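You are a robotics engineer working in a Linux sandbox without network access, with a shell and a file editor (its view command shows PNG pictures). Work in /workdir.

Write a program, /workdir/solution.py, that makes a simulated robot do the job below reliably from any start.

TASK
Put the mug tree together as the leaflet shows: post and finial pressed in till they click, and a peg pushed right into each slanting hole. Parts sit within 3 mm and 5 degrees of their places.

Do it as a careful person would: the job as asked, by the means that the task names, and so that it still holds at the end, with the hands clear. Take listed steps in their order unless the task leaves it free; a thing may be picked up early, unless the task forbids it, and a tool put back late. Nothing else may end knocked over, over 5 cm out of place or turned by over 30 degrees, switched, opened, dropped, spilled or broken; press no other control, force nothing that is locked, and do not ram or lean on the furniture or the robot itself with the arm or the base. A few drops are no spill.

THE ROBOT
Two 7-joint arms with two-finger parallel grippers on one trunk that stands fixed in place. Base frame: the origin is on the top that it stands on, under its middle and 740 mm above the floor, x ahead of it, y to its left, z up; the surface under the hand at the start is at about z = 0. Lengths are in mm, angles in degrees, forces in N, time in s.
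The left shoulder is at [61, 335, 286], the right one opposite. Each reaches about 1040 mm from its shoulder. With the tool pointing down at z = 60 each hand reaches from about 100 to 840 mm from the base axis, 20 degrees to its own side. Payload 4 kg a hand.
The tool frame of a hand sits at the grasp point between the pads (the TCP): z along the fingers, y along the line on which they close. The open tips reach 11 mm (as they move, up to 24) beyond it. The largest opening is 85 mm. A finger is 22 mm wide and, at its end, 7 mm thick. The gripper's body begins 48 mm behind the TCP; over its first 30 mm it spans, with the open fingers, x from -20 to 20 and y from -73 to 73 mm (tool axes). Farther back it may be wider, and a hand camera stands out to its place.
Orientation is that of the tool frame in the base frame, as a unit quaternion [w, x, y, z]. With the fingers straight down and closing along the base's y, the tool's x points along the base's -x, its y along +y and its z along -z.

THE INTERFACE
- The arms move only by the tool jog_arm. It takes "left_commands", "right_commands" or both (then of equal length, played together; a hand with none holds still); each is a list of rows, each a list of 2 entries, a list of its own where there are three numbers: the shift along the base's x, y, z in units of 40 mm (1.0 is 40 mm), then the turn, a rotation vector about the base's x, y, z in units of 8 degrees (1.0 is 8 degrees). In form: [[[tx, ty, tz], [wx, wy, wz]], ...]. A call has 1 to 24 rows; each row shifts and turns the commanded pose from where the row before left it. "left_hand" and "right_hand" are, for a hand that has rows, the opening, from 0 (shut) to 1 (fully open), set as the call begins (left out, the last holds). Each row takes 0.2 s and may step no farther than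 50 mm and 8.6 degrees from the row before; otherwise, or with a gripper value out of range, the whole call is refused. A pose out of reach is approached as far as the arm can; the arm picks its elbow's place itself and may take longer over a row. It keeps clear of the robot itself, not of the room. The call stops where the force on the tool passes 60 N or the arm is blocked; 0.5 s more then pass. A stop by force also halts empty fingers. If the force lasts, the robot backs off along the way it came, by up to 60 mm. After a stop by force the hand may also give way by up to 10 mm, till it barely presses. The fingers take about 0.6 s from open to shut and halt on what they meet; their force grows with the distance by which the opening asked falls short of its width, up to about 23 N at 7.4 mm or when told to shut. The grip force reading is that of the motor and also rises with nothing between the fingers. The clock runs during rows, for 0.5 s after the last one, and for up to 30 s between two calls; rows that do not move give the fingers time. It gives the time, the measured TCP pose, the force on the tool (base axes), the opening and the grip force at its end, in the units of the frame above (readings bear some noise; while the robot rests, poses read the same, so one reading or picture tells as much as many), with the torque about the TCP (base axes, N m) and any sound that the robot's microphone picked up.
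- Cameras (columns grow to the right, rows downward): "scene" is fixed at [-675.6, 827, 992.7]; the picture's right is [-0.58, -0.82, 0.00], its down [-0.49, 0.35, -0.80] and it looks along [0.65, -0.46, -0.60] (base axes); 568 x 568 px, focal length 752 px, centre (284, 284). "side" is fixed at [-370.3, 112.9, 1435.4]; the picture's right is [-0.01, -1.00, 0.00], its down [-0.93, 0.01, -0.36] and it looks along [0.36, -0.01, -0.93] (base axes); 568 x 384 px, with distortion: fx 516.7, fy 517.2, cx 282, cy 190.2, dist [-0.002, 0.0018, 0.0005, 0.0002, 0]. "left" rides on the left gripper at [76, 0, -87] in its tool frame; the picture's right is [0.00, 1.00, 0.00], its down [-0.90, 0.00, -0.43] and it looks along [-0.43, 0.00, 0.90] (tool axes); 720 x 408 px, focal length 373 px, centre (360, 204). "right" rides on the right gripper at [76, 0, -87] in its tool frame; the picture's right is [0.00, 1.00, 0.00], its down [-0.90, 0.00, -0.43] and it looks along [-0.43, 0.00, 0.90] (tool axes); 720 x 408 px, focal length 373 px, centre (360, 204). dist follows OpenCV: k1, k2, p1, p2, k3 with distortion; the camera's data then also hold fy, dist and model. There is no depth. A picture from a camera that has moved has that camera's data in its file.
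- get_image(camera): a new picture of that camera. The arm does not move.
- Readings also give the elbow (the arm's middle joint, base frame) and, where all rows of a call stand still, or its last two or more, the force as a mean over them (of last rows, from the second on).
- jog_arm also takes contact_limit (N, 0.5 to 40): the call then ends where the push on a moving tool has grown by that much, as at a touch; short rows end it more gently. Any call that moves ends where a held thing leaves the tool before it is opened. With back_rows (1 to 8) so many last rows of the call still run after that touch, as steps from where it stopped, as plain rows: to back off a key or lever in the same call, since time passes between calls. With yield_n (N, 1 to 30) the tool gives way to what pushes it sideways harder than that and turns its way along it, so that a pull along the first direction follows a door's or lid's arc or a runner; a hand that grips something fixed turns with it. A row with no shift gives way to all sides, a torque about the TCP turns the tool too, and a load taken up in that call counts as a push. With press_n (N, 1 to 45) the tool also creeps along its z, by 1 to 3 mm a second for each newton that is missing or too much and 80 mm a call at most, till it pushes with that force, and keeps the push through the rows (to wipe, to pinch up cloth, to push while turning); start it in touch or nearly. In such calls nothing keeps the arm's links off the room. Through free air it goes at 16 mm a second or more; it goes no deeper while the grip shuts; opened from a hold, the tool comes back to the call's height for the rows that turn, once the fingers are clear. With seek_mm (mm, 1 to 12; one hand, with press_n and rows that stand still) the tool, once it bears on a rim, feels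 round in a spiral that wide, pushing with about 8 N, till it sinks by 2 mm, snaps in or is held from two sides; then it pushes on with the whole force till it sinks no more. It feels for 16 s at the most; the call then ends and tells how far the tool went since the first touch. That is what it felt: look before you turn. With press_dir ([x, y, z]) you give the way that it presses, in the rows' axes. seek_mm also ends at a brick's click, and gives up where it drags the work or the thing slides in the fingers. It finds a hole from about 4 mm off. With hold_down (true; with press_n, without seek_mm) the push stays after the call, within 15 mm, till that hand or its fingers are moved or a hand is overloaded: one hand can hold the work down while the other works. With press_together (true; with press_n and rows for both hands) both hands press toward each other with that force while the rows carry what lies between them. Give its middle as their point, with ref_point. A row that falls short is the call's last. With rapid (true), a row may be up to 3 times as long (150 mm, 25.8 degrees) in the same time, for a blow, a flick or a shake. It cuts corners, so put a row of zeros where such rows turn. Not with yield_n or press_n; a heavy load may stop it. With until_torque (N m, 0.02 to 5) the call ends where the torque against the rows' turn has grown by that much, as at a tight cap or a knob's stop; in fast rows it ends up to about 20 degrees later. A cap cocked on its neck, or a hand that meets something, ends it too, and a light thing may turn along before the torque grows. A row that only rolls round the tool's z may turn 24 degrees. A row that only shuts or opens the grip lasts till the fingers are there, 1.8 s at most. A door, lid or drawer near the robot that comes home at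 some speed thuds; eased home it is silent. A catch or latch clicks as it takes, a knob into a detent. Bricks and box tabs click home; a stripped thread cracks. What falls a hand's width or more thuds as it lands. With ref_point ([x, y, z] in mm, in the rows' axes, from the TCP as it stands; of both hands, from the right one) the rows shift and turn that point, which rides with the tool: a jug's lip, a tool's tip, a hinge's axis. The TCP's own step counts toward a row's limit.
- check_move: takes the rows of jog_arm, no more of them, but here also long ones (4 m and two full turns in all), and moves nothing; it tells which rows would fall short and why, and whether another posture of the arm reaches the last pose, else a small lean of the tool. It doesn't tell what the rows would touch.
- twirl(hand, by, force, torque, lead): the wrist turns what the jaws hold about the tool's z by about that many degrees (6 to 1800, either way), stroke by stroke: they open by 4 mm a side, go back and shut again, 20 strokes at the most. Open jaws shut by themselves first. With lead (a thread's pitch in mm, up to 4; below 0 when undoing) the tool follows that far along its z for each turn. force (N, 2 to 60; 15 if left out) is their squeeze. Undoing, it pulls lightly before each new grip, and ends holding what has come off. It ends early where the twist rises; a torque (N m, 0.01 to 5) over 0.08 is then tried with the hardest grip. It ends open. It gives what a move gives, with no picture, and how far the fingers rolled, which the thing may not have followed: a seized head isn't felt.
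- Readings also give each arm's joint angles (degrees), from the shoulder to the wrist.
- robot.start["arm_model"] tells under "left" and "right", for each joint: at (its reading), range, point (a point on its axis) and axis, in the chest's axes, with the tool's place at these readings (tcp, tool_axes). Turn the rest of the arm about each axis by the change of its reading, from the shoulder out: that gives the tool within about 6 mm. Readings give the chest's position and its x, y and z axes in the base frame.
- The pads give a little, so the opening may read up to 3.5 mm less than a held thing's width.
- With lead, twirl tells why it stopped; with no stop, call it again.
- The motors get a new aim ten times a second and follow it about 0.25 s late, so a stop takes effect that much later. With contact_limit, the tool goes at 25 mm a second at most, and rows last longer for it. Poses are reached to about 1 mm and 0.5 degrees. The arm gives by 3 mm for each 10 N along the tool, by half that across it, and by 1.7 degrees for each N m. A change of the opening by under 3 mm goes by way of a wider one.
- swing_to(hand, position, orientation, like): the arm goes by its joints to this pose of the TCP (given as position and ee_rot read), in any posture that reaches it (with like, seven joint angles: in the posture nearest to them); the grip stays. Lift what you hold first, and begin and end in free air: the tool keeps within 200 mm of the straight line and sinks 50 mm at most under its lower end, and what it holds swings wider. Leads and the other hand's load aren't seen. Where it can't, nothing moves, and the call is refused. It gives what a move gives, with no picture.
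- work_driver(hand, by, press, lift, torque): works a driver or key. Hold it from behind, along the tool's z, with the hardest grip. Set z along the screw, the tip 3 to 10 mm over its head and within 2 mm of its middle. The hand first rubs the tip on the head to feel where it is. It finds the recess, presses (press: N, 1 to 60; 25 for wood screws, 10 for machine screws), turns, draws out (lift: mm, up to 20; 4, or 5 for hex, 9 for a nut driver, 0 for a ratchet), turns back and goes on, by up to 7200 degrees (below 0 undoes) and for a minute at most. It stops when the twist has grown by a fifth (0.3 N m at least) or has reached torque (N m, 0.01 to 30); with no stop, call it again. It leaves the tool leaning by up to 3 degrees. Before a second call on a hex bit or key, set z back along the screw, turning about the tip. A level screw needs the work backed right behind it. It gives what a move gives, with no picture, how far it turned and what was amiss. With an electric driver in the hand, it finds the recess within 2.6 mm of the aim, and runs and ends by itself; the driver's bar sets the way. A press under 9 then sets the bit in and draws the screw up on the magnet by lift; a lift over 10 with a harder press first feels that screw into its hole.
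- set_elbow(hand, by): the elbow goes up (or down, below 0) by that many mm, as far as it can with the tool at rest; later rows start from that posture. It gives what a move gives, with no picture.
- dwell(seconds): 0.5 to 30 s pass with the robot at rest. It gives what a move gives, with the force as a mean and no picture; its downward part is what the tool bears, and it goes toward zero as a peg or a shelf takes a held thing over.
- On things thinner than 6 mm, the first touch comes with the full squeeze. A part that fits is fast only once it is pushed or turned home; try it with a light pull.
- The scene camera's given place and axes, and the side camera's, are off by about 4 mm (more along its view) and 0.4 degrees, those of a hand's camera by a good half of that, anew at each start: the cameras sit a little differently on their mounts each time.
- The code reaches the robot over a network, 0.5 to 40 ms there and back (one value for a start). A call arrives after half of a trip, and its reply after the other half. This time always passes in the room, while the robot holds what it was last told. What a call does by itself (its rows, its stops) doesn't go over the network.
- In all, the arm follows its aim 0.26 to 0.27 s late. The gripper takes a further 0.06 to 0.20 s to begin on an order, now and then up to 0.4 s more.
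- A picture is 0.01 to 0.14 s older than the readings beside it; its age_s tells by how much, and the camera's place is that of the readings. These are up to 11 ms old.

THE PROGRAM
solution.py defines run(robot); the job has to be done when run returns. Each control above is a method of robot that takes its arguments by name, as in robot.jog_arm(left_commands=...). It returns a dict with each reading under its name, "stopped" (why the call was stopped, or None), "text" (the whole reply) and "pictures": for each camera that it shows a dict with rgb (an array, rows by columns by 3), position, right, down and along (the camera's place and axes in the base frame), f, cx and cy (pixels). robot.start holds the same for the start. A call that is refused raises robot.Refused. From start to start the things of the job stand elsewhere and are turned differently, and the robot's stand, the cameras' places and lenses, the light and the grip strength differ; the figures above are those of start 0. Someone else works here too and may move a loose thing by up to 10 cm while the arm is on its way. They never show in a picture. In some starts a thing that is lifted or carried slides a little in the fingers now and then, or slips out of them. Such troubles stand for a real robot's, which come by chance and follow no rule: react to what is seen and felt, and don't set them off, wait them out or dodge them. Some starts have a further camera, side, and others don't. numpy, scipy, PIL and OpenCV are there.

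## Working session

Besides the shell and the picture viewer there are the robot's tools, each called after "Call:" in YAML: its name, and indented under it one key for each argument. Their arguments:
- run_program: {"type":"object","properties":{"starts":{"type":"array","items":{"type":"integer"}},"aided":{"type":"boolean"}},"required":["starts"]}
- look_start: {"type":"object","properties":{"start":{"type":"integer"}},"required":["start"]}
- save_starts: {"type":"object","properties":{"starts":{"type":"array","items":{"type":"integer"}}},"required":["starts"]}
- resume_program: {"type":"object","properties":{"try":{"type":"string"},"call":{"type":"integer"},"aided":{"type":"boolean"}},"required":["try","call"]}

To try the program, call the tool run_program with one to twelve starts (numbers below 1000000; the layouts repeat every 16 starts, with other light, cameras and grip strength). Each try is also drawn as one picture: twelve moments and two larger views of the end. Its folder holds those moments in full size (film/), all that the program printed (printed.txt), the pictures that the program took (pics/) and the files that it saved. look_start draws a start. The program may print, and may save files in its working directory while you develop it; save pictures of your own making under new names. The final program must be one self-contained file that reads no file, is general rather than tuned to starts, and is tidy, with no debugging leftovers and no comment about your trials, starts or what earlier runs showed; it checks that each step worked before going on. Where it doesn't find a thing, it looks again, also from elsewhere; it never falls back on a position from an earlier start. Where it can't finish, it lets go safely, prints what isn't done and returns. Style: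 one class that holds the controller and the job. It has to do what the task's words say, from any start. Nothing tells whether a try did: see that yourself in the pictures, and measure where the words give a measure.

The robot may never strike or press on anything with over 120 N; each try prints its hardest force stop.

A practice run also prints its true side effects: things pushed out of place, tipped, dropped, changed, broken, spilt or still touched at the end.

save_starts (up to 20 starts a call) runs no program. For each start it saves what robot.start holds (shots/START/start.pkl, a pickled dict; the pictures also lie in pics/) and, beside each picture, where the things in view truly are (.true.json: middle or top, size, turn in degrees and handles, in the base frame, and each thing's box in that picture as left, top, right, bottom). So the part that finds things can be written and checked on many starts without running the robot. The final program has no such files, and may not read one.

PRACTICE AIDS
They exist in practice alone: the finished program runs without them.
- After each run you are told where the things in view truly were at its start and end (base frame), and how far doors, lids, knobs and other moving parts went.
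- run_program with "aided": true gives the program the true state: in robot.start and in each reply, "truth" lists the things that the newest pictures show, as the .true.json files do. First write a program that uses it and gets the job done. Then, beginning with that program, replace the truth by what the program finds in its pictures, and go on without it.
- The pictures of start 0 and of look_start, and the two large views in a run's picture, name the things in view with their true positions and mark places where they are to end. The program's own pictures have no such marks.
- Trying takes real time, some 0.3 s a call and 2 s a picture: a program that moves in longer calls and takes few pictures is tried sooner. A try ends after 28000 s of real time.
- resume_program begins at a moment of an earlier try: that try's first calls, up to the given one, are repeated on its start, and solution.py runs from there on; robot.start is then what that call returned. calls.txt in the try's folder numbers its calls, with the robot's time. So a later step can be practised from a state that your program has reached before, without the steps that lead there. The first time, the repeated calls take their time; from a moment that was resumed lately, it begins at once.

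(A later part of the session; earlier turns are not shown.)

```bash
cd /workdir && sed -n 560,740p runs/031_start4/log.txt | cut -c1-230
```

```text
    455 jog_a l t=755.4 [184.8, 85.0, 252.5] F [-0.5, 0.6, 0.0] o 14.5 q [35, 6, -3, 118, -24, 70, 48]  
    456 jog_a l t=756.1 [182.8, 86.3, 251.4] F [-0.4, -0.1, 0.4] o 14.5 q [35, 5, -3, 118, -24, 70, 48]  
    457 jog_a l t=756.9 [183.7, 85.3, 251.7] F [-0.3, 0.4, -0.5] o 14.5 q [35, 5, -3, 118, -23, 70, 47]  
> slide left upper peg 1 call 457 t=756.9
    458 jog_a l t=758.5 [182.6, 67.6, 238.6] F [1.3, 1.3, 2.7] o 15.2 q [37, 8, -4, 118, -24, 66, 46]  
  fit70 [459, 460] peg [180.7  -0.6 204.1] el 27.6 az 87.5 yaw -42.1 share 0.85/157 d [-2.35  0.06  0.56 -0.9   1.62  0.9 ] err [ 0.3 -0.2 -0.3] 62 -169.0
  fit70 [459, 460] tree [176.   -1.7   0.1] el 89.7 az 21.6 yaw -35.0 share 0.11/314 d [ 0.27 -1.87  0.09 -0.25  0.16  0.  ] err [-0.4 10.6 -4.9] 5 147.0
FAILED slide the tree is not where it was
> draw_out left upper peg 1 call 460 t=758.5
    461 jog_a l t=763.2 [186.4, 103.7, 264.8] F [0.0, 0.1, 0.6] o 15.0 q [33, 3, -2, 118, -22, 73, 50]  
< carry_out cpu 3.3
  best right stand aside [0.79 0.8  0.83] 48 96
    462 swing r t=766.2 [319.9, -360.2, 430.4] F [-0.1, -0.1, -0.1] o 85.0 q [-7, -7, 0, 90, 0, 97, -38]  
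  best left stand aside [0.75 0.79 0.8 ] 48 96
    463 swing l t=768.8 [319.6, 360.6, 430.1] F [0.6, 0.0, -1.2] o 15.0 q [-5, -7, 2, 90, 0, 97, 52]  
> survey call 463 t=768.8
  best right look over the table [-1.03 -1.02 -0.93] 147 250
    464 swing r t=773.5 [145.7, -15.4, 348.2] F [-0.1, -0.4, 0.5] o 85.0 q [-15, -17, -83, 100, -2, 75, -69]  
  best right look over the table [-0.75 -0.73 -0.47] 155 250
    467 swing r t=780.1 [285.5, -283.8, 408.2] F [0.1, -0.1, -0.1] o 85.0 q [-17, -10, 0, 101, -21, 96, 19]  
  best right look over the table [-0.37 -0.25 -0.23] 122 250
    470 swing r t=783.9 [215.5, -152.0, 376.2] F [0.0, 0.9, 0.2] o 85.0 q [-1, -24, -22, 112, -20, 81, -14]  
  best right look over the table [-0.1  -0.05  0.02] 136 250
    473 swing r t=788.7 [304.4, 66.1, 381.3] F [0.0, 0.0, -0.3] o 85.0 q [56, 28, -2, 57, -1, 103, -60]  
  best right stand aside [0.79 0.79 0.83] 48 96
    476 swing r t=793.5 [319.6, -360.1, 429.7] F [-0.4, -0.2, 0.4] o 85.0 q [-4, -7, 2, 90, 0, 96, -38]  
  fit71 [466, 469, 472] tree [178.3   2.1  -0. ] el 90.0 az 125.0 yaw -33.6 share 0.89/594 d [-2.58  0.72 -0.01 -0.01 -0.02  1.47] err [ 0.3  0.1 -0. ] 0 147.0
> inspect call 476 t=793.5
  best right watch from the side [0.83 0.86 0.9 ] 280 936
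    477 swing r t=798.0 [262.1, -141.8, 229.9] F [1.1, -0.2, 0.8] o 85.0 q [-9, 30, 0, 125, -45, 81, -19]  
  best right watch from the side [1.63 1.64 1.65] 280 936
    480 swing r t=804.7 [84.3, -179.2, 225.2] F [-0.2, 1.3, 1.0] o 85.0 q [6, -24, -90, 129, 5, 68, 54]  
    481 swing r t=808.4 [23.7, -87.4, 184.3] F [0.0, 0.4, -0.5] o 85.0 q [2, -58, -147, 128, 39, 63, 113]  
  best right stand aside [0.96 0.97 1.  ] 48 96
    484 swing r t=814.2 [70.9, -74.8, 298.4] F [-0.4, 0.4, 0.6] o 85.0 q [13, -54, -122, 136, 46, 60, 109]  
    485 swing r t=819.0 [200.4, -361.7, 357.8] F [-0.6, -0.3, 0.5] o 85.0 q [4, -27, -31, 124, 23, 87, 119]  
    486 swing r t=821.2 [320.1, -357.8, 430.1] F [0.0, 0.0, 0.0] o 85.0 q [-6, -7, 0, 90, 0, 96, 96]  
  best right watch from the side [2.77 2.81 2.83] 280 936
    487 swing r t=825.0 [296.8, -119.4, 219.8] F [-0.7, 0.8, 0.2] o 85.0 q [-3, 42, -3, 110, -43, 90, 75]  
  best right watch from the side [3.7  3.83 3.99] 280 936
    490 swing r t=831.6 [-74.9, -182.5, 277.8] F [-0.7, 0.6, 0.5] o 85.0 q [13, 8, -84, 122, -20, 78, 120]  
    491 swing r t=835.3 [23.3, -86.4, 184.2] F [-0.3, 0.7, 0.4] o 85.0 q [2, -58, -147, 128, 39, 63, 113]  
  best right stand aside [0.96 0.97 1.  ] 48 96
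    494 swing r t=839.9 [20.9, -115.4, 203.6] F [0.3, -0.3, -0.3] o 85.0 q [14, -52, -133, 130, 29, 60, 122]  
    495 swing r t=843.1 [129.8, -110.6, 347.0] F [-0.1, -0.4, -1.3] o 85.0 q [15, -36, -77, 120, 20, 70, 105]  
    496 swing r t=846.4 [269.6, -234.7, 401.0] F [0.3, -0.3, 0.1] o 85.0 q [17, -23, -18, 109, 10, 79, 91]  
    497 swing r t=848.1 [320.1, -358.5, 429.7] F [-0.1, 0.0, -0.5] o 85.0 q [-5, -7, 2, 90, 0, 96, 96]  
  fit72 [479, 483, 489] tree [178.3   2.1   0. ] el 89.9 az 110.6 yaw -33.6 share 0.83/1009 d [ 0.02  0.05  0.05 -0.03 -0.04  0.01] err [0.3 0.2 0. ] 0 147.0
  fit73 [479, 483, 489] tree [178.4   2.1   0. ] el 90.0 az 107.9 yaw -33.1 share 0.84/1060 d [ 0.04  0.02  0.01 -0.03 -0.03 -2.52] err [0.4 0.2 0. ] 0 147.0
  judge lower peg 1 OK  [ 0.7 -0.1  0.2] sag 3.68 aside -0.72 TRUE tilt 59 roll +8.1 tree [(1.8)]
  judge lower peg 2 BAD [ 0.8 -0.6 -0.2] sag 4.71 aside +0.85 TRUE tilt 60 roll -14.3 tree [(1.8)]
  judge middle peg 1 OK  [0.8 0.  0.2] sag 3.78 aside -0.00 TRUE tilt 59 roll +5.3 tree [(1.8)]
  judge middle peg 2 OK  [ 0.9 -0.4 -0.3] sag 3.56 aside -0.38 TRUE tilt 58 roll +4.1 tree [(1.8)]
  cand peg [(1.0, [124.0, 215.0, -0.0], 1.0), (0.52, [108.0, 56.0, 7.0], 1.0), (0.45, [75.0, -144.0, 0.0], 1.0)]
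  cand finial [(1.33, [68.0, -145.0, 8.0], 1.0), (0.83, [39.0, -150.0, 29.0], -0.0), (0.83, [95.0, -140.0, 42.0], -0.2), (0.72, [41.0, -156.0, 25.0], 0.0), (0.62, [86.0, -135.0, 25.0], 0.1)]
< survey cpu 15.3
> carry_out lower peg 2 call 497 t=848.1
> put_back left call 497 t=848.1
  best left put the part down [1.08 1.11 1.32] 9 36
    498 swing l t=857.1 [112.0, 161.6, 146.9] F [-0.1, 0.0, -0.5] o 15.0 q [42, 37, -1, 118, -16, 76, -12]  
    499 jog_a l contact_limit=5.00 t=860.2 [111.9, 162.2, 93.4] F [0.2, 0.1, 1.1] o 15.0 q [42, 45, -2, 119, -16, 68, -10]  ["stopped in row 7 (left hand): the force on the tool changed by as much as was asked; the commanded pose 
    500 jog_a l left_hand=0.42 t=861.2 [111.9, 162.2, 93.3] F [-0.4, 0.2, -0.8] o 36.7 q [42, 45, -2, 119, -16, 68, -10]  ['heard: thud']
    501 jog_a l t=862.8 [152.6, 144.3, 127.4] F [-0.6, -0.2, 0.2] o 36.7 q [41, 43, -1, 111, -14, 78, -11]  
> fetch lower peg 2 call 501 t=862.8
    502 jog_a r right_hand=0.42 t=864.3 [319.5, -358.1, 429.9] F [0.0, 0.1, 0.2] o 36.3 q [-5, -7, 2, 91, 0, 96, 96]  
  best right take the lower peg 2 [2.06 2.4   inf] 2 3
    503 swing r t=874.7 [304.3, -229.8, 390.8] F [-0.3, -0.9, -0.6] o 36.3 q [12, 2, -22, 91, 10, 100, 14]  
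    504 swing r t=879.5 [238.7, -122.1, 365.6] F [0.4, -0.6, 1.6] o 36.3 q [28, 12, -47, 92, 20, 102, -68]  
    505 swing r t=884.4 [130.9, -45.6, 355.7] F [-0.5, 2.0, 0.0] o 36.3 q [45, 21, -69, 92, 30, 105, -148]  
    506 swing r t=887.0 [92.2, 68.5, 164.8] F [0.1, 0.0, -0.3] o 36.3 q [88, 51, -29, 79, 38, 101, -147]  
  best left watch from the side [1.41 1.45 1.58] 55 328
    509 swing l t=890.8 [237.2, 116.4, 207.7] F [-0.2, -0.1, -0.4] o 36.7 q [6, 26, 0, 122, -40, 75, -25]  
  fit74 [508, 511] tree [178.2   2.4   0. ] el 90.0 az 21.9 yaw -34.8 share 0.77/367 d [-0.38  0.14  0.   -0.02  0.01  0.  ] err [0.2 0.4 0. ] 0 147.0
  fit75 [508, 511] peg [174.2   4.7  87.8] el 30.3 az 144.2 yaw -34.6 share 0.96/165 d [ 0.2  -0.11 -1.93 -0.46 -0.22  0.  ] err [ 0.1  0.1 -0.8] 60 -98.0
    512 jog_a r right_hand=0.42 t=893.1 [91.8, 68.5, 165.0] F [-0.8, 0.3, 0.3] o 36.3 q [88, 51, -29, 79, 38, 101, -148]  
    513 jog_a r t=893.8 [92.0, 68.5, 165.0] F [-0.3, 0.9, 1.1] o 36.3 q [88, 52, -29, 78, 38, 101, -147]  
    514 jog_a r contact_limit=8.00 t=896.5 [121.7, 44.7, 125.8] F [-0.4, 0.2, 0.4] o 36.3 q [85, 52, -28, 87, 40, 93, -150]  
    515 jog_a r contact_limit=8.00 t=897.3 [120.2, 43.1, 126.1] F [-0.4, 0.8, -0.4] o 36.3 q [85, 51, -28, 88, 40, 92, -150]  
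    516 jog_a r right_hand=0.00 t=898.5 [120.8, 42.6, 125.9] F [1.4, 0.2, -0.9] o 14.6 q [85, 51, -28, 88, 40, 92, -150]  
> slide right lower peg 2 call 516 t=898.5
    517 jog_a r t=899.6 [120.3, 41.1, 126.9] F [-1.2, 0.9, 0.4] o 14.6 q [83, 53, -31, 86, 40, 95, -136]  
    518 jog_a r right_hand=0.42 t=900.6 [120.3, 41.0, 126.8] F [1.0, -0.4, 0.2] o 36.4 q [83, 53, -31, 86, 40, 95, -136]  
    519 jog_a r t=902.1 [92.0, 68.9, 164.9] F [0.3, 1.0, -0.5] o 36.4 q [86, 53, -32, 77, 38, 104, -134]  
  fit76 [521, 522] tree [177.7   2.4  -0. ] el 90.0 az 30.9 yaw -34.5 share 0.80/391 d [-0.33 -0.27 -0.01 -0.04  0.02  0.22] err [-0.2  0.4 -0. ] 0 147.0
  fit77 [521, 522] peg [173.9   4.7  88. ] el 31.6 az 144.5 yaw -34.5 share 0.98/162 d [ 0.25 -0.39  0.1  -0.84 -0.04  0.  ] err [0.  0.7 0.3] 58 -81.0
  judge lower peg 2 OK  [ 0.6 -0.4  0.1] sag 3.44 aside +0.84 TRUE tilt 58 roll +1.4 tree [(1.5)]
  best left stand aside [0.91 0.93 0.96] 48 96
    523 swing l t=906.6 [319.7, 362.3, 429.9] F [1.0, 0.0, -0.6] o 36.7 q [-3, -7, 4, 90, 0, 96, -38]  
    524 jog_a l left_hand=1.00 t=907.8 [319.6, 362.2, 430.0] F [-0.5, 0.8, -0.2] o 85.2 q [-3, -7, 4, 90, 0, 96, -38]  
  best right stand aside [0.87 0.92 0.96] 48 96
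    525 swing r t=910.2 [212.0, 44.3, 357.9] F [0.2, -0.5, 0.0] o 36.4 q [68, 24, -34, 80, 39, 102, -138]  
    526 swing r t=914.2 [319.9, -358.3, 430.3] F [0.2, -0.6, 0.4] o 36.4 q [-5, -7, 1, 90, 0, 96, -129]  
    527 jog_a r right_hand=1.00 t=915.6 [320.0, -357.8, 430.0] F [-0.6, -0.3, 0.9] o 84.9 q [-5, -7, 1, 90, 0, 96, -129]  
< carry_out cpu 7.8
> carry_out upper peg 1 call 527 t=915.6
> turn_tree call 527 t=915.6
  effort [1.18]
> fetch upper peg 1 call 527 t=915.6
    528 jog_a l left_hand=0.42 t=918.0 [319.6, 362.2, 430.0] F [0.4, -0.4, -1.0] o 36.7 q [-3, -7, 4, 90, 0, 96, -38]  
  best left take the upper peg 1 [2.1  2.12 2.28] 5 6
    529 swing l t=920.6 [162.2, 213.4, 114.7] F [0.5, -1.1, 0.2] o 36.7 q [20, 35, 0, 126, -15, 63, -8]  
  fit78 [531] peg [122.1 214.1  -0.1] el 89.8 az 117.4 yaw -0.0 share 0.64/132 d [-1.95  0.04 -0.02 -0.64  0.09 -0.01] err [-2.   1.2 -0.6] 0 -101.0
    532 jog_a l left_hand=0.42 t=922.6 [162.5, 213.5, 114.9] F [0.1, 0.3, -0.7] o 36.7 q [20, 35, 0, 126, -15, 63, -8]  
    533 jog_a l t=923.4 [160.8, 214.7, 114.6] F [-0.6, 0.2, -0.8] o 36.7 q [19, 35, -1, 127, -15, 63, -7]  
    534 jog_a l contact_limit=8.00 t=926.2 [121.2, 214.5, 76.4] F [-0.7, 0.0, 0.1] o 36.7 q [20, 40, -3, 134, -19, 50, -4]  
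    535 jog_a l left_hand=0.00 t=927.3 [121.6, 214.4, 75.9] F [0.1, -0.1, -0.6] o 14.4 q [20, 40, -3, 134, -19, 50, -4]  
    536 jog_a l t=928.9 [122.5, 214.4, 101.0] F [-0.2, -0.4, -0.2] o 14.4 q [20, 36, -2, 134, -18, 55, -6]  
    537 jog_a l t=930.2 [121.7, 213.8, 146.7] F [0.6, 0.1, 0.5] o 14.4 q [20, 27, -2, 132, -17, 64, -9]  
  fit79 [539] peg [120.2 213.   68.2] el 88.5 az 44.3 yaw 0.5 share 0.84/128 d [-0.22 -0.37  0.93 -0.47 -1.31  0.46] err [-2.9  0.8 -3.4] 1 -102.0
> offer left upper peg 1 call 539 t=931.3
  best left put in the upper peg 1 [0.77 0.8  0.85] 6 12
    540 swing l t=935.4 [185.8, 109.8, 267.8] F [-0.6, -0.5, 0.5] o 14.4 q [28, 1, -5, 119, -23, 73, 50]  
  best right watch from the side [1.47 1.6  1.6 ] 105 432
    543 swing r t=941.5 [247.2, 3.3, 277.0] F [0.2, -0.5, -0.3] o 84.9 q [0, 42, -38, 98, -33, 80, -52]  
  fit80 [542, 545] peg [183.6  46.9 227.2] el 34.1 az 86.6 yaw -47.9 share 0.75/217 d [-0.33  0.24 -1.81 -0.08 -0.53  0.09] err [0.7 0.7 0.2] 56 -174.0
  fit80 [542, 545] tree [178.4   2.3   0.1] el 90.0 az -15.2 yaw -33.9 share 0.82/219 d [ 0.59  0.33  0.13 -0.01  0.02  0.66] err [0.4 0.3 0.1] 0 147.0
  tip [ 2.95  2.08 33.59] lean [-0.86 -0.43] tree tilt [ 0.02 -0.  ]
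    546 jog_a l contact_limit=6.00 t=944.6 [182.5, 87.7, 249.6] F [-0.5, -0.6, 0.0] o 14.4 q [30, 5, -8, 119, -23, 68, 47]  
  fit81 [548, 549] peg [179.5  25.5 208.1] el 35.3 az 85.8 yaw -49.0 share 0.83/229 d [ 0.09 -0.18 -0.12 -0.07 -0.23  0.02] err [ 0.2  0.7 -0.2] 55 -174.0
  fit81 [548, 549] tree [178.6   2.3   0.2] el 90.0 az -43.8 yaw -34.1 share 0.86/255 d [ 0.13  0.08  0.19  0.    0.02 -0.25] err [0.6 0.3 0.2] 0 147.0
  tip [-0.38 -0.77  4.87] lean [0.26 0.04] tree tilt [ 0.02 -0.02]
    550 jog_a l t=946.9 [182.5, 87.8, 249.8] F [-0.6, 0.2, 0.1] o 14.4 q [30, 5, -8, 118, -23, 69, 47]  
    551 jog_a l t=947.7 [183.6, 87.4, 249.7] F [0.6, -0.4, -0.6] o 14.4 q [30, 5, -7, 119, -24, 68, 48]  
> slide left upper peg 1 call 551 t=947.7
    552 jog_a l t=949.2 [182.1, 69.1, 236.8] F [0.1, 2.1, 1.7] o 14.4 q [36, 8, -5, 118, -24, 65, 46]  
  fit82 [553, 554] peg [179.4   5.8 195.5] el 34.9 az 85.5 yaw -49.4 share 0.75/163 d [ 0.94 -0.39 -0.49 -0.11 -3.1   0.01] err [ 0.2  0.2 -0. ] 55 -174.0
  fit82 [553, 554] tree [178.7   2.8   0.3] el 89.5 az -68.9 yaw -34.1 share 0.86/312 d [-0.2   0.48  0.32  0.31  0.44  0.  ] err [ 1.1  0.7 -0.7] 0 146.0
  tip [ -0.15  -0.31 -17.64] lean [-0.6   0.19] tree tilt [ 0.19 -0.5 ]
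    555 jog_a l t=950.4 [182.0, 73.3, 232.9] F [-0.9, -0.8, -1.0] o 14.4 q [33, 6, -4, 122, -28, 64, 52]  
    556 jog_a l left_hand=0.42 t=951.4 [181.9, 73.4, 232.9] F [-0.4, -0.4, 0.2] o 36.0 q [33, 6, -4, 122, -28, 64, 52]  
    557 jog_a l t=953.0 [200.8, 87.8, 283.1] F [0.5, -0.8, -0.1] o 36.0 q [31, 3, -2, 114, -25, 75, 51]  
  fit83 [559, 560] tree [179.2   2.4   0.2] el 90.0 az -7.3 yaw -34.4 share 0.84/318 d [ 0.7  -0.04  0.19 -0.01  0.03 -0.24] err [1.3 0.4 0.2] 0 146.0
  fit84 [559, 560] peg [179.4   6.9 196. ] el 30.4 az 87.4 yaw -94.3 share 0.88/207 d [ 0.23 -0.34 -0.26  0.99 -0.66 -0.  ] err [ 0.2  0.2 -0.5] 60 -175.0
  judge upper peg 1 BAD [ 0.5 -0.3  0. ] sag 4.63 aside -1.50 TRUE tilt 60 roll -14.2 tree [(0.4)]
  best left stand aside [0.75 0.79 0.79] 48 96
    561 swing l t=957.1 [320.4, 362.9, 430.1] F [-0.3, -0.4, 0.4] o 36.0 q [-6, -7, 1, 90, 0, 97, 52]  
    562 jog_a l left_hand=1.00 t=958.3 [320.5, 362.6, 429.9] F [-0.2, -0.5, 0.7] o 85.2 q [-6, -7, 1, 90, 0, 97, 52]  
  best right stand aside [0.79 0.8  0.83] 48 96
    563 swing r t=961.3 [319.8, -358.2, 430.4] F [-0.5, -0.5, -0.7] o 84.9 q [-6, -7, 0, 90, 0, 97, -39]  
< carry_out cpu 4.0
> carry_out upper peg 1 call 563 t=961.3
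> fetch upper peg 1 call 563 t=961.3
    564 jog_a l left_hand=0.42 t=963.0 [320.5, 362.6, 429.9] F [0.2, -0.2, 0.5] o 36.4 q [-6, -7, 1, 90, 0, 97, 52]  
  best left take the upper peg 1 [0.75 0.84  inf] 2 3
    565 swing l t=965.3 [210.3, 90.6, 278.0] F [-0.3, 0.0, 0.7] o 36.4 q [22, 11, -2, 113, -31, 80, 52]  
  best right watch from the side [1.45 1.51 1.52] 122 400
    568 swing r t=972.1 [247.0, -24.0, 248.3] F [0.2, 0.7, -0.4] o 84.9 q [-4, 47, -36, 103, -35, 79, 53]  
  fit85 [567, 570] tree [178.4   2.8   0.1] el 90.0 az 9.4 yaw -34.4 share 0.80/432 d [-0.91 -0.16  0.13 -0.03  0.03  0.  ] err [0.5 0.8 0.1] 0 146.0
  fit86 [567, 570] peg [178.9   7.5 196.3] el 30.3 az 87.3 yaw -94.3 share 0.93/215 d [ 0.25  0.05  0.39  1.5  -1.26 -0.  ] err [-0.3  0.9 -0.3] 60 -175.0
    571 jog_a l left_hand=0.42 t=974.4 [210.7, 90.9, 278.2] F [0.7, 0.3, -0.3] o 36.4 q [22, 11, -2, 113, -31, 80, 52]  
    572 jog_a l t=975.1 [209.8, 91.4, 278.1] F [0.3, 0.4, -0.3] o 36.4 q [22, 11, -2, 114, -31, 80, 52]  
    573 jog_a l contact_limit=8.00 t=977.8 [181.9, 73.0, 234.8] F [0.1, 0.5, -0.5] o 36.4 q [25, 13, -4, 121, -34, 70, 55]  
    574 jog_a l contact_limit=8.00 t=978.6 [182.5, 72.0, 234.8] F [-0.1, -0.4, -0.1] o 36.4 q [25, 13, -4, 121, -34, 70, 53]  
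    575 jog_a l contact_limit=8.00 t=979.4 [182.5, 73.7, 234.8] F [-0.1, 0.1, 0.0] o 36.4 q [25, 13, -4, 121, -34, 70, 54]  
    576 jog_a l left_hand=0.00 t=980.5 [182.6, 73.7, 234.9] F [-0.2, 0.8, 1.2] o 14.8 q [25, 13, -4, 121, -34, 70, 54]  
> slide left upper peg 1 call 576 t=980.5
    577 jog_a l t=981.8 [183.4, 72.9, 235.5] F [-1.0, 0.2, 2.2] o 14.8 q [22, 20, -2, 119, -38, 77, 52]  
    578 jog_a l left_hand=0.42 t=982.9 [184.1, 72.7, 235.0] F [0.4, 0.2, -1.2] o 36.3 q [22, 20, -2, 119, -37, 77, 52]  
    579 jog_a l t=984.5 [220.1, 93.0, 270.4] F [0.1, 0.2, -0.6] o 36.3 q [18, 19, -1, 111, -34, 86, 50]  
  fit87 [581, 582] tree [177.6   2.9   0.1] el 90.0 az 25.1 yaw -34.4 share 0.78/466 d [-0.72 -0.37  0.08 -0.02  0.01  0.  ] err [-0.4  0.9  0.1] 0 147.0
  fit88 [581, 582] peg [177.9   7.5 196. ] el 31.7 az 85.4 yaw -94.3 share 0.93/207 d [ 0.16 -0.02  0.32  0.04 -0.34  0.  ] err [-0.   0.3  0.4] 58 -168.0
  judge upper peg 1 OK  [ 0.5 -0.1  0.2] sag 3.25 aside +0.17 TRUE tilt 58 roll -0.6 tree [(1.4)]
  best left stand aside [0.74 0.78 0.79] 48 96
    583 swing l t=988.8 [319.7, 363.4, 430.1] F [-0.8, -0.2, 0.0] o 36.3 q [-5, -7, 2, 90, 0, 97, 53]  
    584 jog_a l left_hand=1.00 t=990.1 [320.0, 363.2, 430.3] F [0.2, 0.1, 0.0] o 85.4 q [-5, -7, 2, 90, 0, 97, 53]  
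  best right stand aside [0.78 0.82 0.83] 48 96
    585 swing r t=993.4 [319.7, -357.2, 430.3] F [0.7, 0.6, 0.0] o 84.9 q [-6, -7, 0, 90, 0, 96, 51]  
< carry_out cpu 2.0
> carry_out upper peg 2 call 585 t=993.4
> turn_tree call 585 t=993.4
  effort [1.]
> fetch upper peg 2 call 585 t=993.4
    586 jog_a r right_hand=0.42 t=995.5 [319.9, -357.0, 430.0] F [0.0, -0.2, 0.4] o 36.2 q [-6, -7, 0, 90, 0, 96, 51]  
  best right take the upper peg 2 [2.03 2.03  inf] 2 3
    587 swing r t=1001.2 [297.5, 140.1, 415.6] F [-0.5, 0.3, -0.4] o 36.2 q [40, 27, -6, 61, -33, 92, -17]  
    588 swing r t=1003.4 [151.2, 153.5, 115.7] F [-0.4, 0.5, 0.1] o 36.2 q [55, 49, 0, 87, -43, 72, -42]  
  fit89 [590] peg [114.8 158.7   0.3] el 89.6 az 26.8 yaw -11.5 share 0.02/142 d [ 2.04 -1.85 -0.47  0.15  0.06 -0.01] err [ 70.1 117.8  37.8] 88 39.0
FAILED fetch the peg is not where it was
< carry_out cpu 2.5
  best right stand aside [0.81 0.85 0.86] 48 96
    591 swing r t=1006.5 [221.2, 207.6, 251.4] F [0.6, -0.1, 0.5] o 36.2 q [47, 37, -10, 78, -35, 70, -32]  
```

```bash
cd /workdir && for r in runs/031_start*; do echo == $r; grep -n -A7 -E '^> slide' $r/log.txt | grep -B7 -E '(draw_out|FAILED)' | grep -E 'slide|tip|fit|jog' | cut -c1-210; done
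```

```text
== runs/031_start1
== runs/031_start11
294:> slide left middle peg 1 call 247 t=439.1
295-    248 jog_a l t=440.6 [202.3, 84.5, 184.6] F [1.8, 1.4, 3.2] o 14.4 q [44, 22, -5, 109, -10, 71, 81]  ['head pan, tilt: [6.2, 62.1]']
296-  fit35 [249, 250] peg [149.6  42.2 148.8] el 28.6 az 38.4 yaw -92.7 share 0.79/144 d [-1.16 -0.3  -0.91  0.49  1.2  -0.51] err [ 0.2  0.5 -0.9] 60 152.0
297-  fit35 [249, 250] tree [136.1  33.8   0. ] el 86.7 az 44.8 yaw -24.9 share 0.09/385 d [ -5.44 -13.55   0.05  -3.07   1.14  -0.  ] err [ 4.2  4.9 -0.2] 0 154.0
298-FAILED slide the tree is not where it was
475:> slide right middle peg 2 call 395 t=713.6
476-    396 jog_a r t=715.1 [77.7, -6.5, 180.0] F [-1.1, -0.8, 1.3] o 14.5 q [97, 9, 0, 125, 16, 41, -75]  ['head pan, tilt: [6.2, 62.1]']
477-  fit54 [397, 398] peg [135.   31.9 147.6] el 29.1 az -146.0 yaw 33.4 share 0.91/124 d [ 0.62 -0.38  1.21 -0.54 -0.53  0.3 ] err [-0.3  0.2  0.3] 61 -49.0
478-  fit54 [397, 398] tree [148.2  41.6  -0.1] el 87.3 az -151.2 yaw -26.5 share 0.20/315 d [ 7.76 12.94 -0.07  2.18 -1.52 -0.  ] err [-5.9 -3.2 -0.2] 0 154.0
479-FAILED slide the tree is not where it was
== runs/031_start14
194:> slide left lower peg 1 call 174 t=365.4
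195-    175 jog_a l t=367.0 [162.6, 78.8, 131.5] F [-0.3, 3.2, 3.7] o 15.1 q [24, 34, -5, 125, -38, 60, 58]  ['stops so far: 1, the hardest at 60 N']
196-  fit18 [176, 177] peg [156.9  15.   93.1] el 30.8 az 85.0 yaw -21.7 share 0.79/153 d [-0.85 -0.02 -1.68 -0.74  8.6   0.78] err [-0.8  1.  -1.1] 60 -47.0
197-  fit18 [176, 177] tree [157.   -0.6   0. ] el 87.2 az 70.3 yaw 83.7 share 0.16/515 d [-12.87  -0.78   0.01   0.66   2.77   0.07] err [ 2.1  6.3 -0.1] 0 -97.0
198-FAILED slide the tree is not where it was
413-    344 jog_a r right_hand=0.42 t=658.0 [215.1, -45.3, 180.8] F [-0.9, 0.1, -0.3] o 36.5 q [36, 28, -2, 106, -25, 73, 97]  ['stops so far: 1, the hardest at 60 N']
414-    345 jog_a r t=659.6 [247.6, -49.3, 225.0] F [0.0, 0.4, -0.2] o 36.5 q [34, 27, -2, 99, -23, 82, 96]  ['stops so far: 1, the hardest at 60 N']
460:> slide left upper peg 1 call 382 t=711.8
461-    383 jog_a l t=713.3 [98.5, -30.3, 238.1] F [-1.2, 0.4, 2.2] o 14.8 q [90, 15, 0, 104, 9, 66, -119]  ['stops so far: 1, the hardest at 60 N']
462-  fit53 [384, 385] peg [162.4  -1.1 209.2] el 23.4 az -156.0 yaw 23.2 share 0.81/125 d [ 0.5  -0.35  0.78  0.07  1.58 -0.09] err [ 0.1  0.3 -0.1] 67 -54.0
463-  fit53 [384, 385] tree [159.8  -4.8   0.1] el 88.9 az 18.7 yaw 83.4 share 0.15/239 d [-0.26 -1.21  0.06  0.97  0.46  0.  ] err [-8.9 -5.  -6. ] 6 -97.0
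464-FAILED slide the tree is not where it was
== runs/031_start15
326-    284 jog_a l t=546.6 [212.5, -340.1, 218.5] F [0.4, 0.2, 0.5] o 36.6 q [59, 36, -14, 96, -64, 15, 5]  
374:> slide right middle peg 2 call 323 t=607.2
375-    324 jog_a r t=608.7 [271.0, -504.0, 184.1] F [-0.2, 0.0, -0.7] o 14.8 q [-39, 28, -2, 103, 2, 80, 132]  
376-  fit41 [325, 326] peg [ 240.1 -448.   139.9] el 36.4 az -60.0 yaw 74.6 share 0.74/169 d [ 3.24  0.33  0.71  0.38 -3.78 -0.14] err [-1.   1.  -0.7] 56 10.0
377-  fit41 [325, 326] tree [ 239.6 -441.2    0. ] el 89.6 az -124.3 yaw 59.2 share 0.74/494 d [ 0.41  0.08  0.02 -0.02 -0.41  0.36] err [-0.9  1.   0. ] 0 59.0
378-  tip [ -1.78   1.97 -17.51] lean [ 1.56 -0.86] tree tilt [-0.23 -0.34]
403-    346 jog_a r right_hand=0.42 t=627.4 [274.0, -504.4, 180.1] F [0.1, -0.8, -0.4] o 36.4 q [-41, 32, -2, 100, 1, 83, 134]  
404-    347 jog_a r t=628.9 [299.7, -524.1, 225.1] F [0.3, 0.2, 0.6] o 36.4 q [-40, 31, -1, 90, 1, 93, 134]  
447:> slide right upper peg 1 call 381 t=687.5
448-    382 jog_a r t=689.0 [173.8, -442.1, 241.3] F [-1.7, 1.0, 6.5] o 15.0 q [-91, 14, 0, 126, -22, 83, 61]  
449-  fit51 [383, 384] peg [ 240.5 -449.5  208.6] el 26.6 az 174.5 yaw -79.5 share 0.72/151 d [-0.43  0.25  2.47  1.8   3.23 -1.81] err [-1.1  0.4 -0.4] 63 -129.0
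450-  fit51 [383, 384] tree [ 239.8 -441.6    0. ] el 88.6 az -80.9 yaw 59.1 share 0.07/376 d [ 2.    0.95  0.05  0.87 -1.04 -0.01] err [-10.7   3.5  -5. ] 5 59.0
451-FAILED slide the tree is not where it was
== runs/031_start2
== runs/031_start4
214-    181 jog_a r t=304.4 [110.0, 68.8, 170.8] F [0.0, 0.1, -0.1] o 36.3 q [97, 43, 2, 80, 16, 89, -109]  
258:> slide left middle peg 1 call 216 t=363.4
259-    217 jog_a l t=365.0 [247.0, 38.8, 183.8] F [-0.1, 0.0, 0.3] o 14.7 q [36, 21, -2, 112, -25, 60, 130]  
260-  fit31 [218, 219] peg [188.6   7.1 144.7] el 29.9 az 28.8 yaw -151.6 share 0.90/129 d [-1.11  0.22  0.76  0.77  1.73 -0.44] err [-0.6 -0.3 -2.1] 57 121.0
261-  fit31 [218, 219] tree [182.6   4.2  -0. ] el 88.9 az 33.2 yaw -32.1 share 0.41/292 d [-2.39 -6.12 -0.01 -1.04  0.48  0.28] err [ 1.7  1.6 -0. ] 0 147.0
262-  tip [  3.3    0.55 -16.21] lean [-3.95 -0.73] tree tilt [0.96 0.63]
264-    220 jog_a l t=369.6 [279.9, 54.0, 210.9] F [0.4, -0.6, -0.2] o 14.7 q [32, 20, 0, 107, -23, 67, 131]  
281:> slide left middle peg 1 call 234 t=380.7
282-    235 jog_a l t=382.4 [243.3, 35.1, 183.9] F [0.0, 0.2, 0.0] o 14.7 q [39, 20, -2, 112, -23, 60, 127]  
283-  fit34 [236, 237] peg [183.2   4.9 148.3] el 28.5 az 26.8 yaw -151.8 share 0.87/130 d [-0.01 -0.22  3.23  0.41  2.88 -0.28] err [ 0.1  0.5 -0.5] 59 120.0
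284-  fit34 [236, 237] tree [171.1  -1.8  -0.1] el 86.9 az 32.1 yaw -33.4 share 0.19/279 d [ -6.38 -11.85  -0.08  -2.86   1.31  -0.  ] err [ 5.   3.9 -0.3] 0 148.0
285-FAILED slide the tree is not where it was
428:> slide right middle peg 2 call 349 t=591.3
429-    350 jog_a r t=592.9 [107.6, -34.9, 179.7] F [-0.2, -0.5, -1.7] o 15.2 q [85, 6, -8, 129, 18, 41, -80]  
430-  fit51 [351, 352] peg [166.2  -5.  144.3] el 31.8 az -153.5 yaw 26.2 share 0.87/130 d [-0.24  0.01  0.58  0.89  0.87 -0.83] err [-0.7  0.2 -0.2] 58 -29.0
431-  fit51 [351, 352] tree [173.4  -1.2  -0.1] el 89.9 az 47.8 yaw -33.3 share 0.75/338 d [ 2.69  4.25 -0.1  -0.07  0.01  0.07] err [ 0.5  0.9 -0.1] 0 147.0
432-  tip [  0.4   -0.19 -12.77] lean [-3.24  0.19] tree tilt [0.05 0.05]
563:> slide left upper peg 1 call 457 t=756.9
564-    458 jog_a l t=758.5 [182.6, 67.6, 238.6] F [1.3, 1.3, 2.7] o 15.2 q [37, 8, -4, 118, -24, 66, 46]  
565-  fit70 [459, 460] peg [180.7  -0.6 204.1] el 27.6 az 87.5 yaw -42.1 share 0.85/157 d [-2.35  0.06  0.56 -0.9   1.62  0.9 ] err [ 0.3 -0.2 -0.3] 62 -169.0
566-  fit70 [459, 460] tree [176.   -1.7   0.1] el 89.7 az 21.6 yaw -35.0 share 0.11/314 d [ 0.27 -1.87  0.09 -0.25  0.16  0.  ] err [-0.4 10.6 -4.9] 5 147.0
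567-FAILED slide the tree is not where it was
```

```bash
cd /workdir && sed -n 45,75p runs/031_start1/log.txt | cut -c1-230; echo; grep -n -B3 -A12 'draw_out' runs/031_start1/log.txt | cut -c1-230; echo; sed -n 285,312p runs/031_start11/log.txt | cut -c1-260
```

```text
  fit2 [44] post [ 248.7 -106.2    0.9] el 89.7 az 128.4 yaw -0.1 share 0.75/223 d [-0.36  0.55  0.17 -0.15 -0.16  0.  ] err [-0.7  1.2  0.9] 0 127.0
    45 jog_a r right_hand=0.68 t=102.6 [262.8, -106.4, 251.9] F [0.2, -0.4, -0.1] o 58.1 q [35, 12, -3, 107, -9, 74, -35]  
    46 jog_a r t=103.3 [262.4, -104.8, 251.9] F [0.3, 0.3, -0.2] o 58.1 q [36, 12, -3, 106, -9, 74, -36]  
    47 jog_a r contact_limit=8.00 t=106.0 [247.8, -105.5, 199.2] F [-0.1, 1.5, 0.5] o 58.1 q [37, 14, -4, 114, -9, 63, -36]  
    48 jog_a r right_hand=0.00 t=107.7 [247.9, -105.5, 199.3] F [0.3, -0.5, 0.3] o 37.5 q [37, 14, -4, 114, -9, 63, -36]  
    49 jog_a r t=109.2 [247.6, -105.2, 223.3] F [0.0, 0.1, -1.6] o 37.1 q [37, 12, -4, 112, -9, 68, -37]  
    50 jog_a r t=110.6 [247.9, -106.3, 269.5] F [0.0, 0.2, -1.1] o 37.1 q [36, 9, -4, 106, -9, 76, -38]  
  fit3 [52] post [ 253.6 -106.9   67.2] el 87.9 az 169.6 yaw -0.9 share 0.53/175 d [-1.6  -0.73  3.53 -0.48  2.56  0.11] err [ 0.3  0.9 17.1] 0 123.0
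> offer right post call 52 t=111.6
  best right put in the post [0.99 1.02 1.02] 12 12
    53 swing r t=114.5 [238.4, 17.7, 253.9] F [-0.1, 0.3, -1.5] o 37.1 q [49, 16, -2, 101, -17, 67, -73]  
  best left watch from the side [1.59 1.93 1.98] 60 848
    56 swing l t=120.7 [269.0, 74.4, 118.8] F [-0.4, 0.0, 0.0] o 85.2 q [7, 39, 0, 128, -59, 58, -14]  
  fit4 [55, 58] post [231.1  22.5  52.6] el 87.5 az -24.9 yaw -30.9 share 0.25/354 d [-0.16 -0.57 -0.81 -0.27  0.12  0.16] err [-1.2  2.4 17.5] 2 93.0
  fit4 [55, 58] foot [238.2  19.2  -0. ] el 90.0 az 70.4 yaw 0.0 share 0.71/158 d [ 0.64  0.03 -0.04 -0.04  0.01  0.02] err [ 0.2  1.2 -0. ] 0 88.0
  fit5 [55, 58] post [229.1  22.7  47.1] el 84.4 az -21.8 yaw -30.6 share 0.28/392 d [-10.49  -0.79   4.76  -0.46   4.46   0.19] err [ 3.   0.3 11.5] 2 93.0
  fit5 [55, 58] foot [238.4  19.   -0. ] el 90.0 az 67.5 yaw 0.0 share 0.69/159 d [ 0.87 -0.17 -0.04 -0.04  0.02  0.02] err [ 0.4  1.  -0. ] 0 88.0
FAILED offer the post is not to be seen in the hand
< carry_out cpu 3.7
  best right stand aside [0.77 0.79 0.82] 48 96
    59 swing r t=125.5 [319.9, -341.1, 430.1] F [0.5, 0.6, -1.4] o 37.1 q [0, -7, 3, 90, 0, 97, -88]  
  best left stand aside [0.84 0.85 0.89] 48 96
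    60 swing l t=129.3 [319.7, 379.8, 429.8] F [-0.3, 0.1, 0.5] o 85.2 q [-11, -7, 0, 90, 0, 96, -34]  
> survey call 60 t=129.3
  best left look over the table [-1.01 -1.   -0.99] 140 250
    61 swing l t=133.3 [255.1, 39.8, 370.0] F [-0.1, -0.6, -0.3] o 85.2 q [48, 5, -9, 90, 1, 84, -61] dq [-7.76  0.3  -8.81 -0.26  0.97  0.05 -1.11] 
  best left look over the table [-0.72 -0.65 -0.65] 142 250
    64 swing l t=138.3 [307.9, 303.7, 438.1] F [-0.7, -0.2, 0.0] o 85.2 q [60, -16, 55, 92, -5, 98, -13]  
  best left look over the table [-0.71 -0.7  -0.67] 143 250
    67 swing l t=144.0 [268.2, 202.7, 397.0] F [-0.1, 0.0, -0.1] o 85.2 q [79, -18, 48, 101, -3, 89, 54]  
    68 swing l t=148.0 [189.6, 133.4, 356.2] F [-0.8, 0.0, -0.7] o 85.2 q [102, -20, 44, 110, 0, 81, 119]  

557-> press left finial call 454 t=752.6
558-    455 jog_a l contact_limit=12.00 t=754.2 [240.2, 17.1, 288.9] F [0.4, 0.6, 1.6] o 27.8 q [53, 8, -4, 101, -3, 70, 62]  ["stopped in row 5 (left hand): the force on the tool changed by as much as was asked; the commanded pos
559-    456 jog_a l t=754.9 [239.2, 17.6, 289.0] F [0.3, 0.1, -1.1] o 27.8 q [53, 8, -4, 102, -3, 69, 62]  
560:> draw_out left finial call 456 t=754.9
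561-    457 jog_a l t=758.1 [239.7, 17.7, 319.2] F [0.8, 0.5, 0.0] o 27.8 q [53, 7, -4, 97, -3, 75, 61]  
562-> offer left finial call 457 t=758.1
563-  best left put in the finial [0.64 0.66 0.68] 12 12
564-    458 swing l t=759.0 [239.7, 17.7, 318.9] F [0.2, -1.4, 0.3] o 27.8 q [53, 7, -4, 97, -3, 75, 61]  
565-  best right watch from the side [2.09 2.36 2.36] 46 400
566-    461 swing r t=761.1 [277.3, -124.9, 338.6] F [1.1, -0.8, 0.3] o 84.7 q [-12, 11, 1, 126, -53, 89, -38]  
567-  fit70 [460, 463] finial [238.8  16.3 276.1] el 89.4 az 110.0 yaw -117.6 share 0.68/138 d [ 1.9  -0.29 -0.22  0.02 -1.37 -0.03] err [-0.3  0.5  0.6] 5 -54.0
568-  fit70 [460, 463] tree [239.   16.7   0.1] el 90.0 az 47.2 yaw -87.8 share 0.80/221 d [ 0.14 -0.07  0.09 -0.03 -0.03 -0.  ] err [-0.9  0.8  0.1] 0 92.0
569-  tip [ 0.54 -0.36 29.99] lean [-0.53 -0.21] tree tilt [0.03 0.03]
570-    464 jog_a l contact_limit=6.00 t=763.9 [240.5, 18.0, 293.9] F [-0.1, -0.4, 0.0] o 27.8 q [53, 8, -5, 100, -3, 71, 61]  
571-  fit71 [466, 467] finial [239.5  17.6 251.2] el 89.5 az -81.5 yaw -118.6 share 0.74/132 d [ 1.72 -0.19 -1.27  0.38 -0.82 -0.01] err [-0.5  0.4  0.7] 4 -54.0
572-  fit71 [466, 467] tree [239.  17.   0.] el 90.0 az 37.6 yaw -87.8 share 0.64/244 d [-0.25  0.05  0.04 -0.02 -0.02  0.  ] err [-0.9  1.   0. ] 0 92.0

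  tip [ 2.77  1.81 33.64] lean [-1.77 -1.39] tree tilt [0.   0.06]
    240 jog_a l contact_limit=6.00 t=434.6 [217.7, 94.1, 196.4] F [0.4, 0.0, 0.7] o 14.4 q [42, 22, -4, 108, -10, 73, 84]  ['head pan, tilt: [6.2, 62.1]']
  fit34 [242, 243] peg [166.5  56.5 154.9] el 33.8 az 36.1 yaw -98.7 share 0.81/209 d [-1.72 -0.15 -0.97  0.28  1.71 -0.3 ] err [ 0.4  0.3 -0.3] 55 152.0
  fit34 [242, 243] tree [146.7  43.8   0.1] el 89.9 az 100.6 yaw -24.9 share 0.81/346 d [-0.26 -0.02  0.08 -0.08 -0.06 -0.15] err [-0.3  0.1  0.1] 0 155.0
  tip [0.31 1.25 5.53] lean [-1.14 -0.74] tree tilt [-0.02  0.1 ]
    244 jog_a l t=436.9 [216.2, 94.0, 197.7] F [-0.2, 0.0, -0.1] o 14.4 q [43, 22, -4, 108, -9, 74, 82]  ['head pan, tilt: [6.2, 62.1]']
    245 jog_a l t=437.6 [216.2, 94.1, 197.8] F [0.3, -0.2, 0.4] o 14.4 q [43, 22, -4, 108, -9, 74, 82]  ['head pan, tilt: [6.2, 62.1]']
    246 jog_a l t=438.4 [217.7, 93.1, 197.9] F [0.0, 0.3, -0.1] o 14.4 q [43, 22, -4, 107, -9, 74, 82]  ['head pan, tilt: [6.2, 62.1]']
    247 jog_a l t=439.1 [216.3, 93.9, 196.8] F [-0.6, 0.1, 0.3] o 14.4 q [43, 22, -4, 108, -9, 74, 82]  ['head pan, tilt: [6.2, 62.1]']
> slide left middle peg 1 call 247 t=439.1
    248 jog_a l t=440.6 [202.3, 84.5, 184.6] F [1.8, 1.4, 3.2] o 14.4 q [44, 22, -5, 109, -10, 71, 81]  ['head pan, tilt: [6.2, 62.1]']
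  fit35 [249, 250] peg [149.6  42.2 148.8] el 28.6 az 38.4 yaw -92.7 share 0.79/144 d [-1.16 -0.3  -0.91  0.49  1.2  -0.51] err [ 0.2  0.5 -0.9] 60 152.0
  fit35 [249, 250] tree [136.1  33.8   0. ] el 86.7 az 44.8 yaw -24.9 share 0.09/385 d [ -5.44 -13.55   0.05  -3.07   1.14  -0.  ] err [ 4.2  4.9 -0.2] 0 154.0
FAILED slide the tree is not where it was
> draw_out left middle peg 1 call 250 t=440.6
    251 jog_a l t=445.5 [233.0, 104.3, 210.6] F [-0.3, 0.0, -0.4] o 14.4 q [40, 21, -3, 106, -8, 77, 85]  ['head pan, tilt: [6.2, 62.1]']
< carry_out cpu 4.2
  best right stand aside [0.8  0.8  0.84] 48 96
    252 swing r t=449.3 [320.1, -316.0, 430.6] F [-0.4, 0.1, 0.1] o 85.0 q [1, -7, -1, 90, 0, 97, -2]  ['head pan, tilt: [6.2, 62.1]']
  best left stand aside [0.77 0.77 0.82] 48 96
    253 swing l t=452.7 [319.6, 403.8, 430.0] F [0.0, 0.2, 0.4] o 0.7 q [-14, -6, 1, 89, 0, 96, 106]  ['head pan, tilt: [6.2, 62.1]', 'heard: thud']
> survey call 253 t=452.7
  best right look over the table [-0.95 -0.95 -0.91] 132 250
    254 swing r t=453.8 [320.1, -315.8, 430.2] F [0.1, 0.3, 0.1] o 85.0 q [1, -7, -1, 90, 0, 97, -2] dq [-23.87  -8.13  -0.69  -1.3    7.48   6.18 -68.38] ['head pan, tilt: [6.2, 62.1]', 'heard: thud', 'stopped (left hand): the held thing left the tool; the co
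FAILED survey stopped (left hand): the held thing left the tool; the commanded pose is now the measured one
< survey cpu 0.4
    255 jog_a l left_hand=1.00 t=455.1 [319.9, 403.6, 429.6] F [-0.1, 0.0, 0.4] o 84.6 q [-14, -6, 1, 89, 0, 96, 106]  ['head pan, tilt: [6.2, 62.1]']
> survey call 255 t=455.1
```

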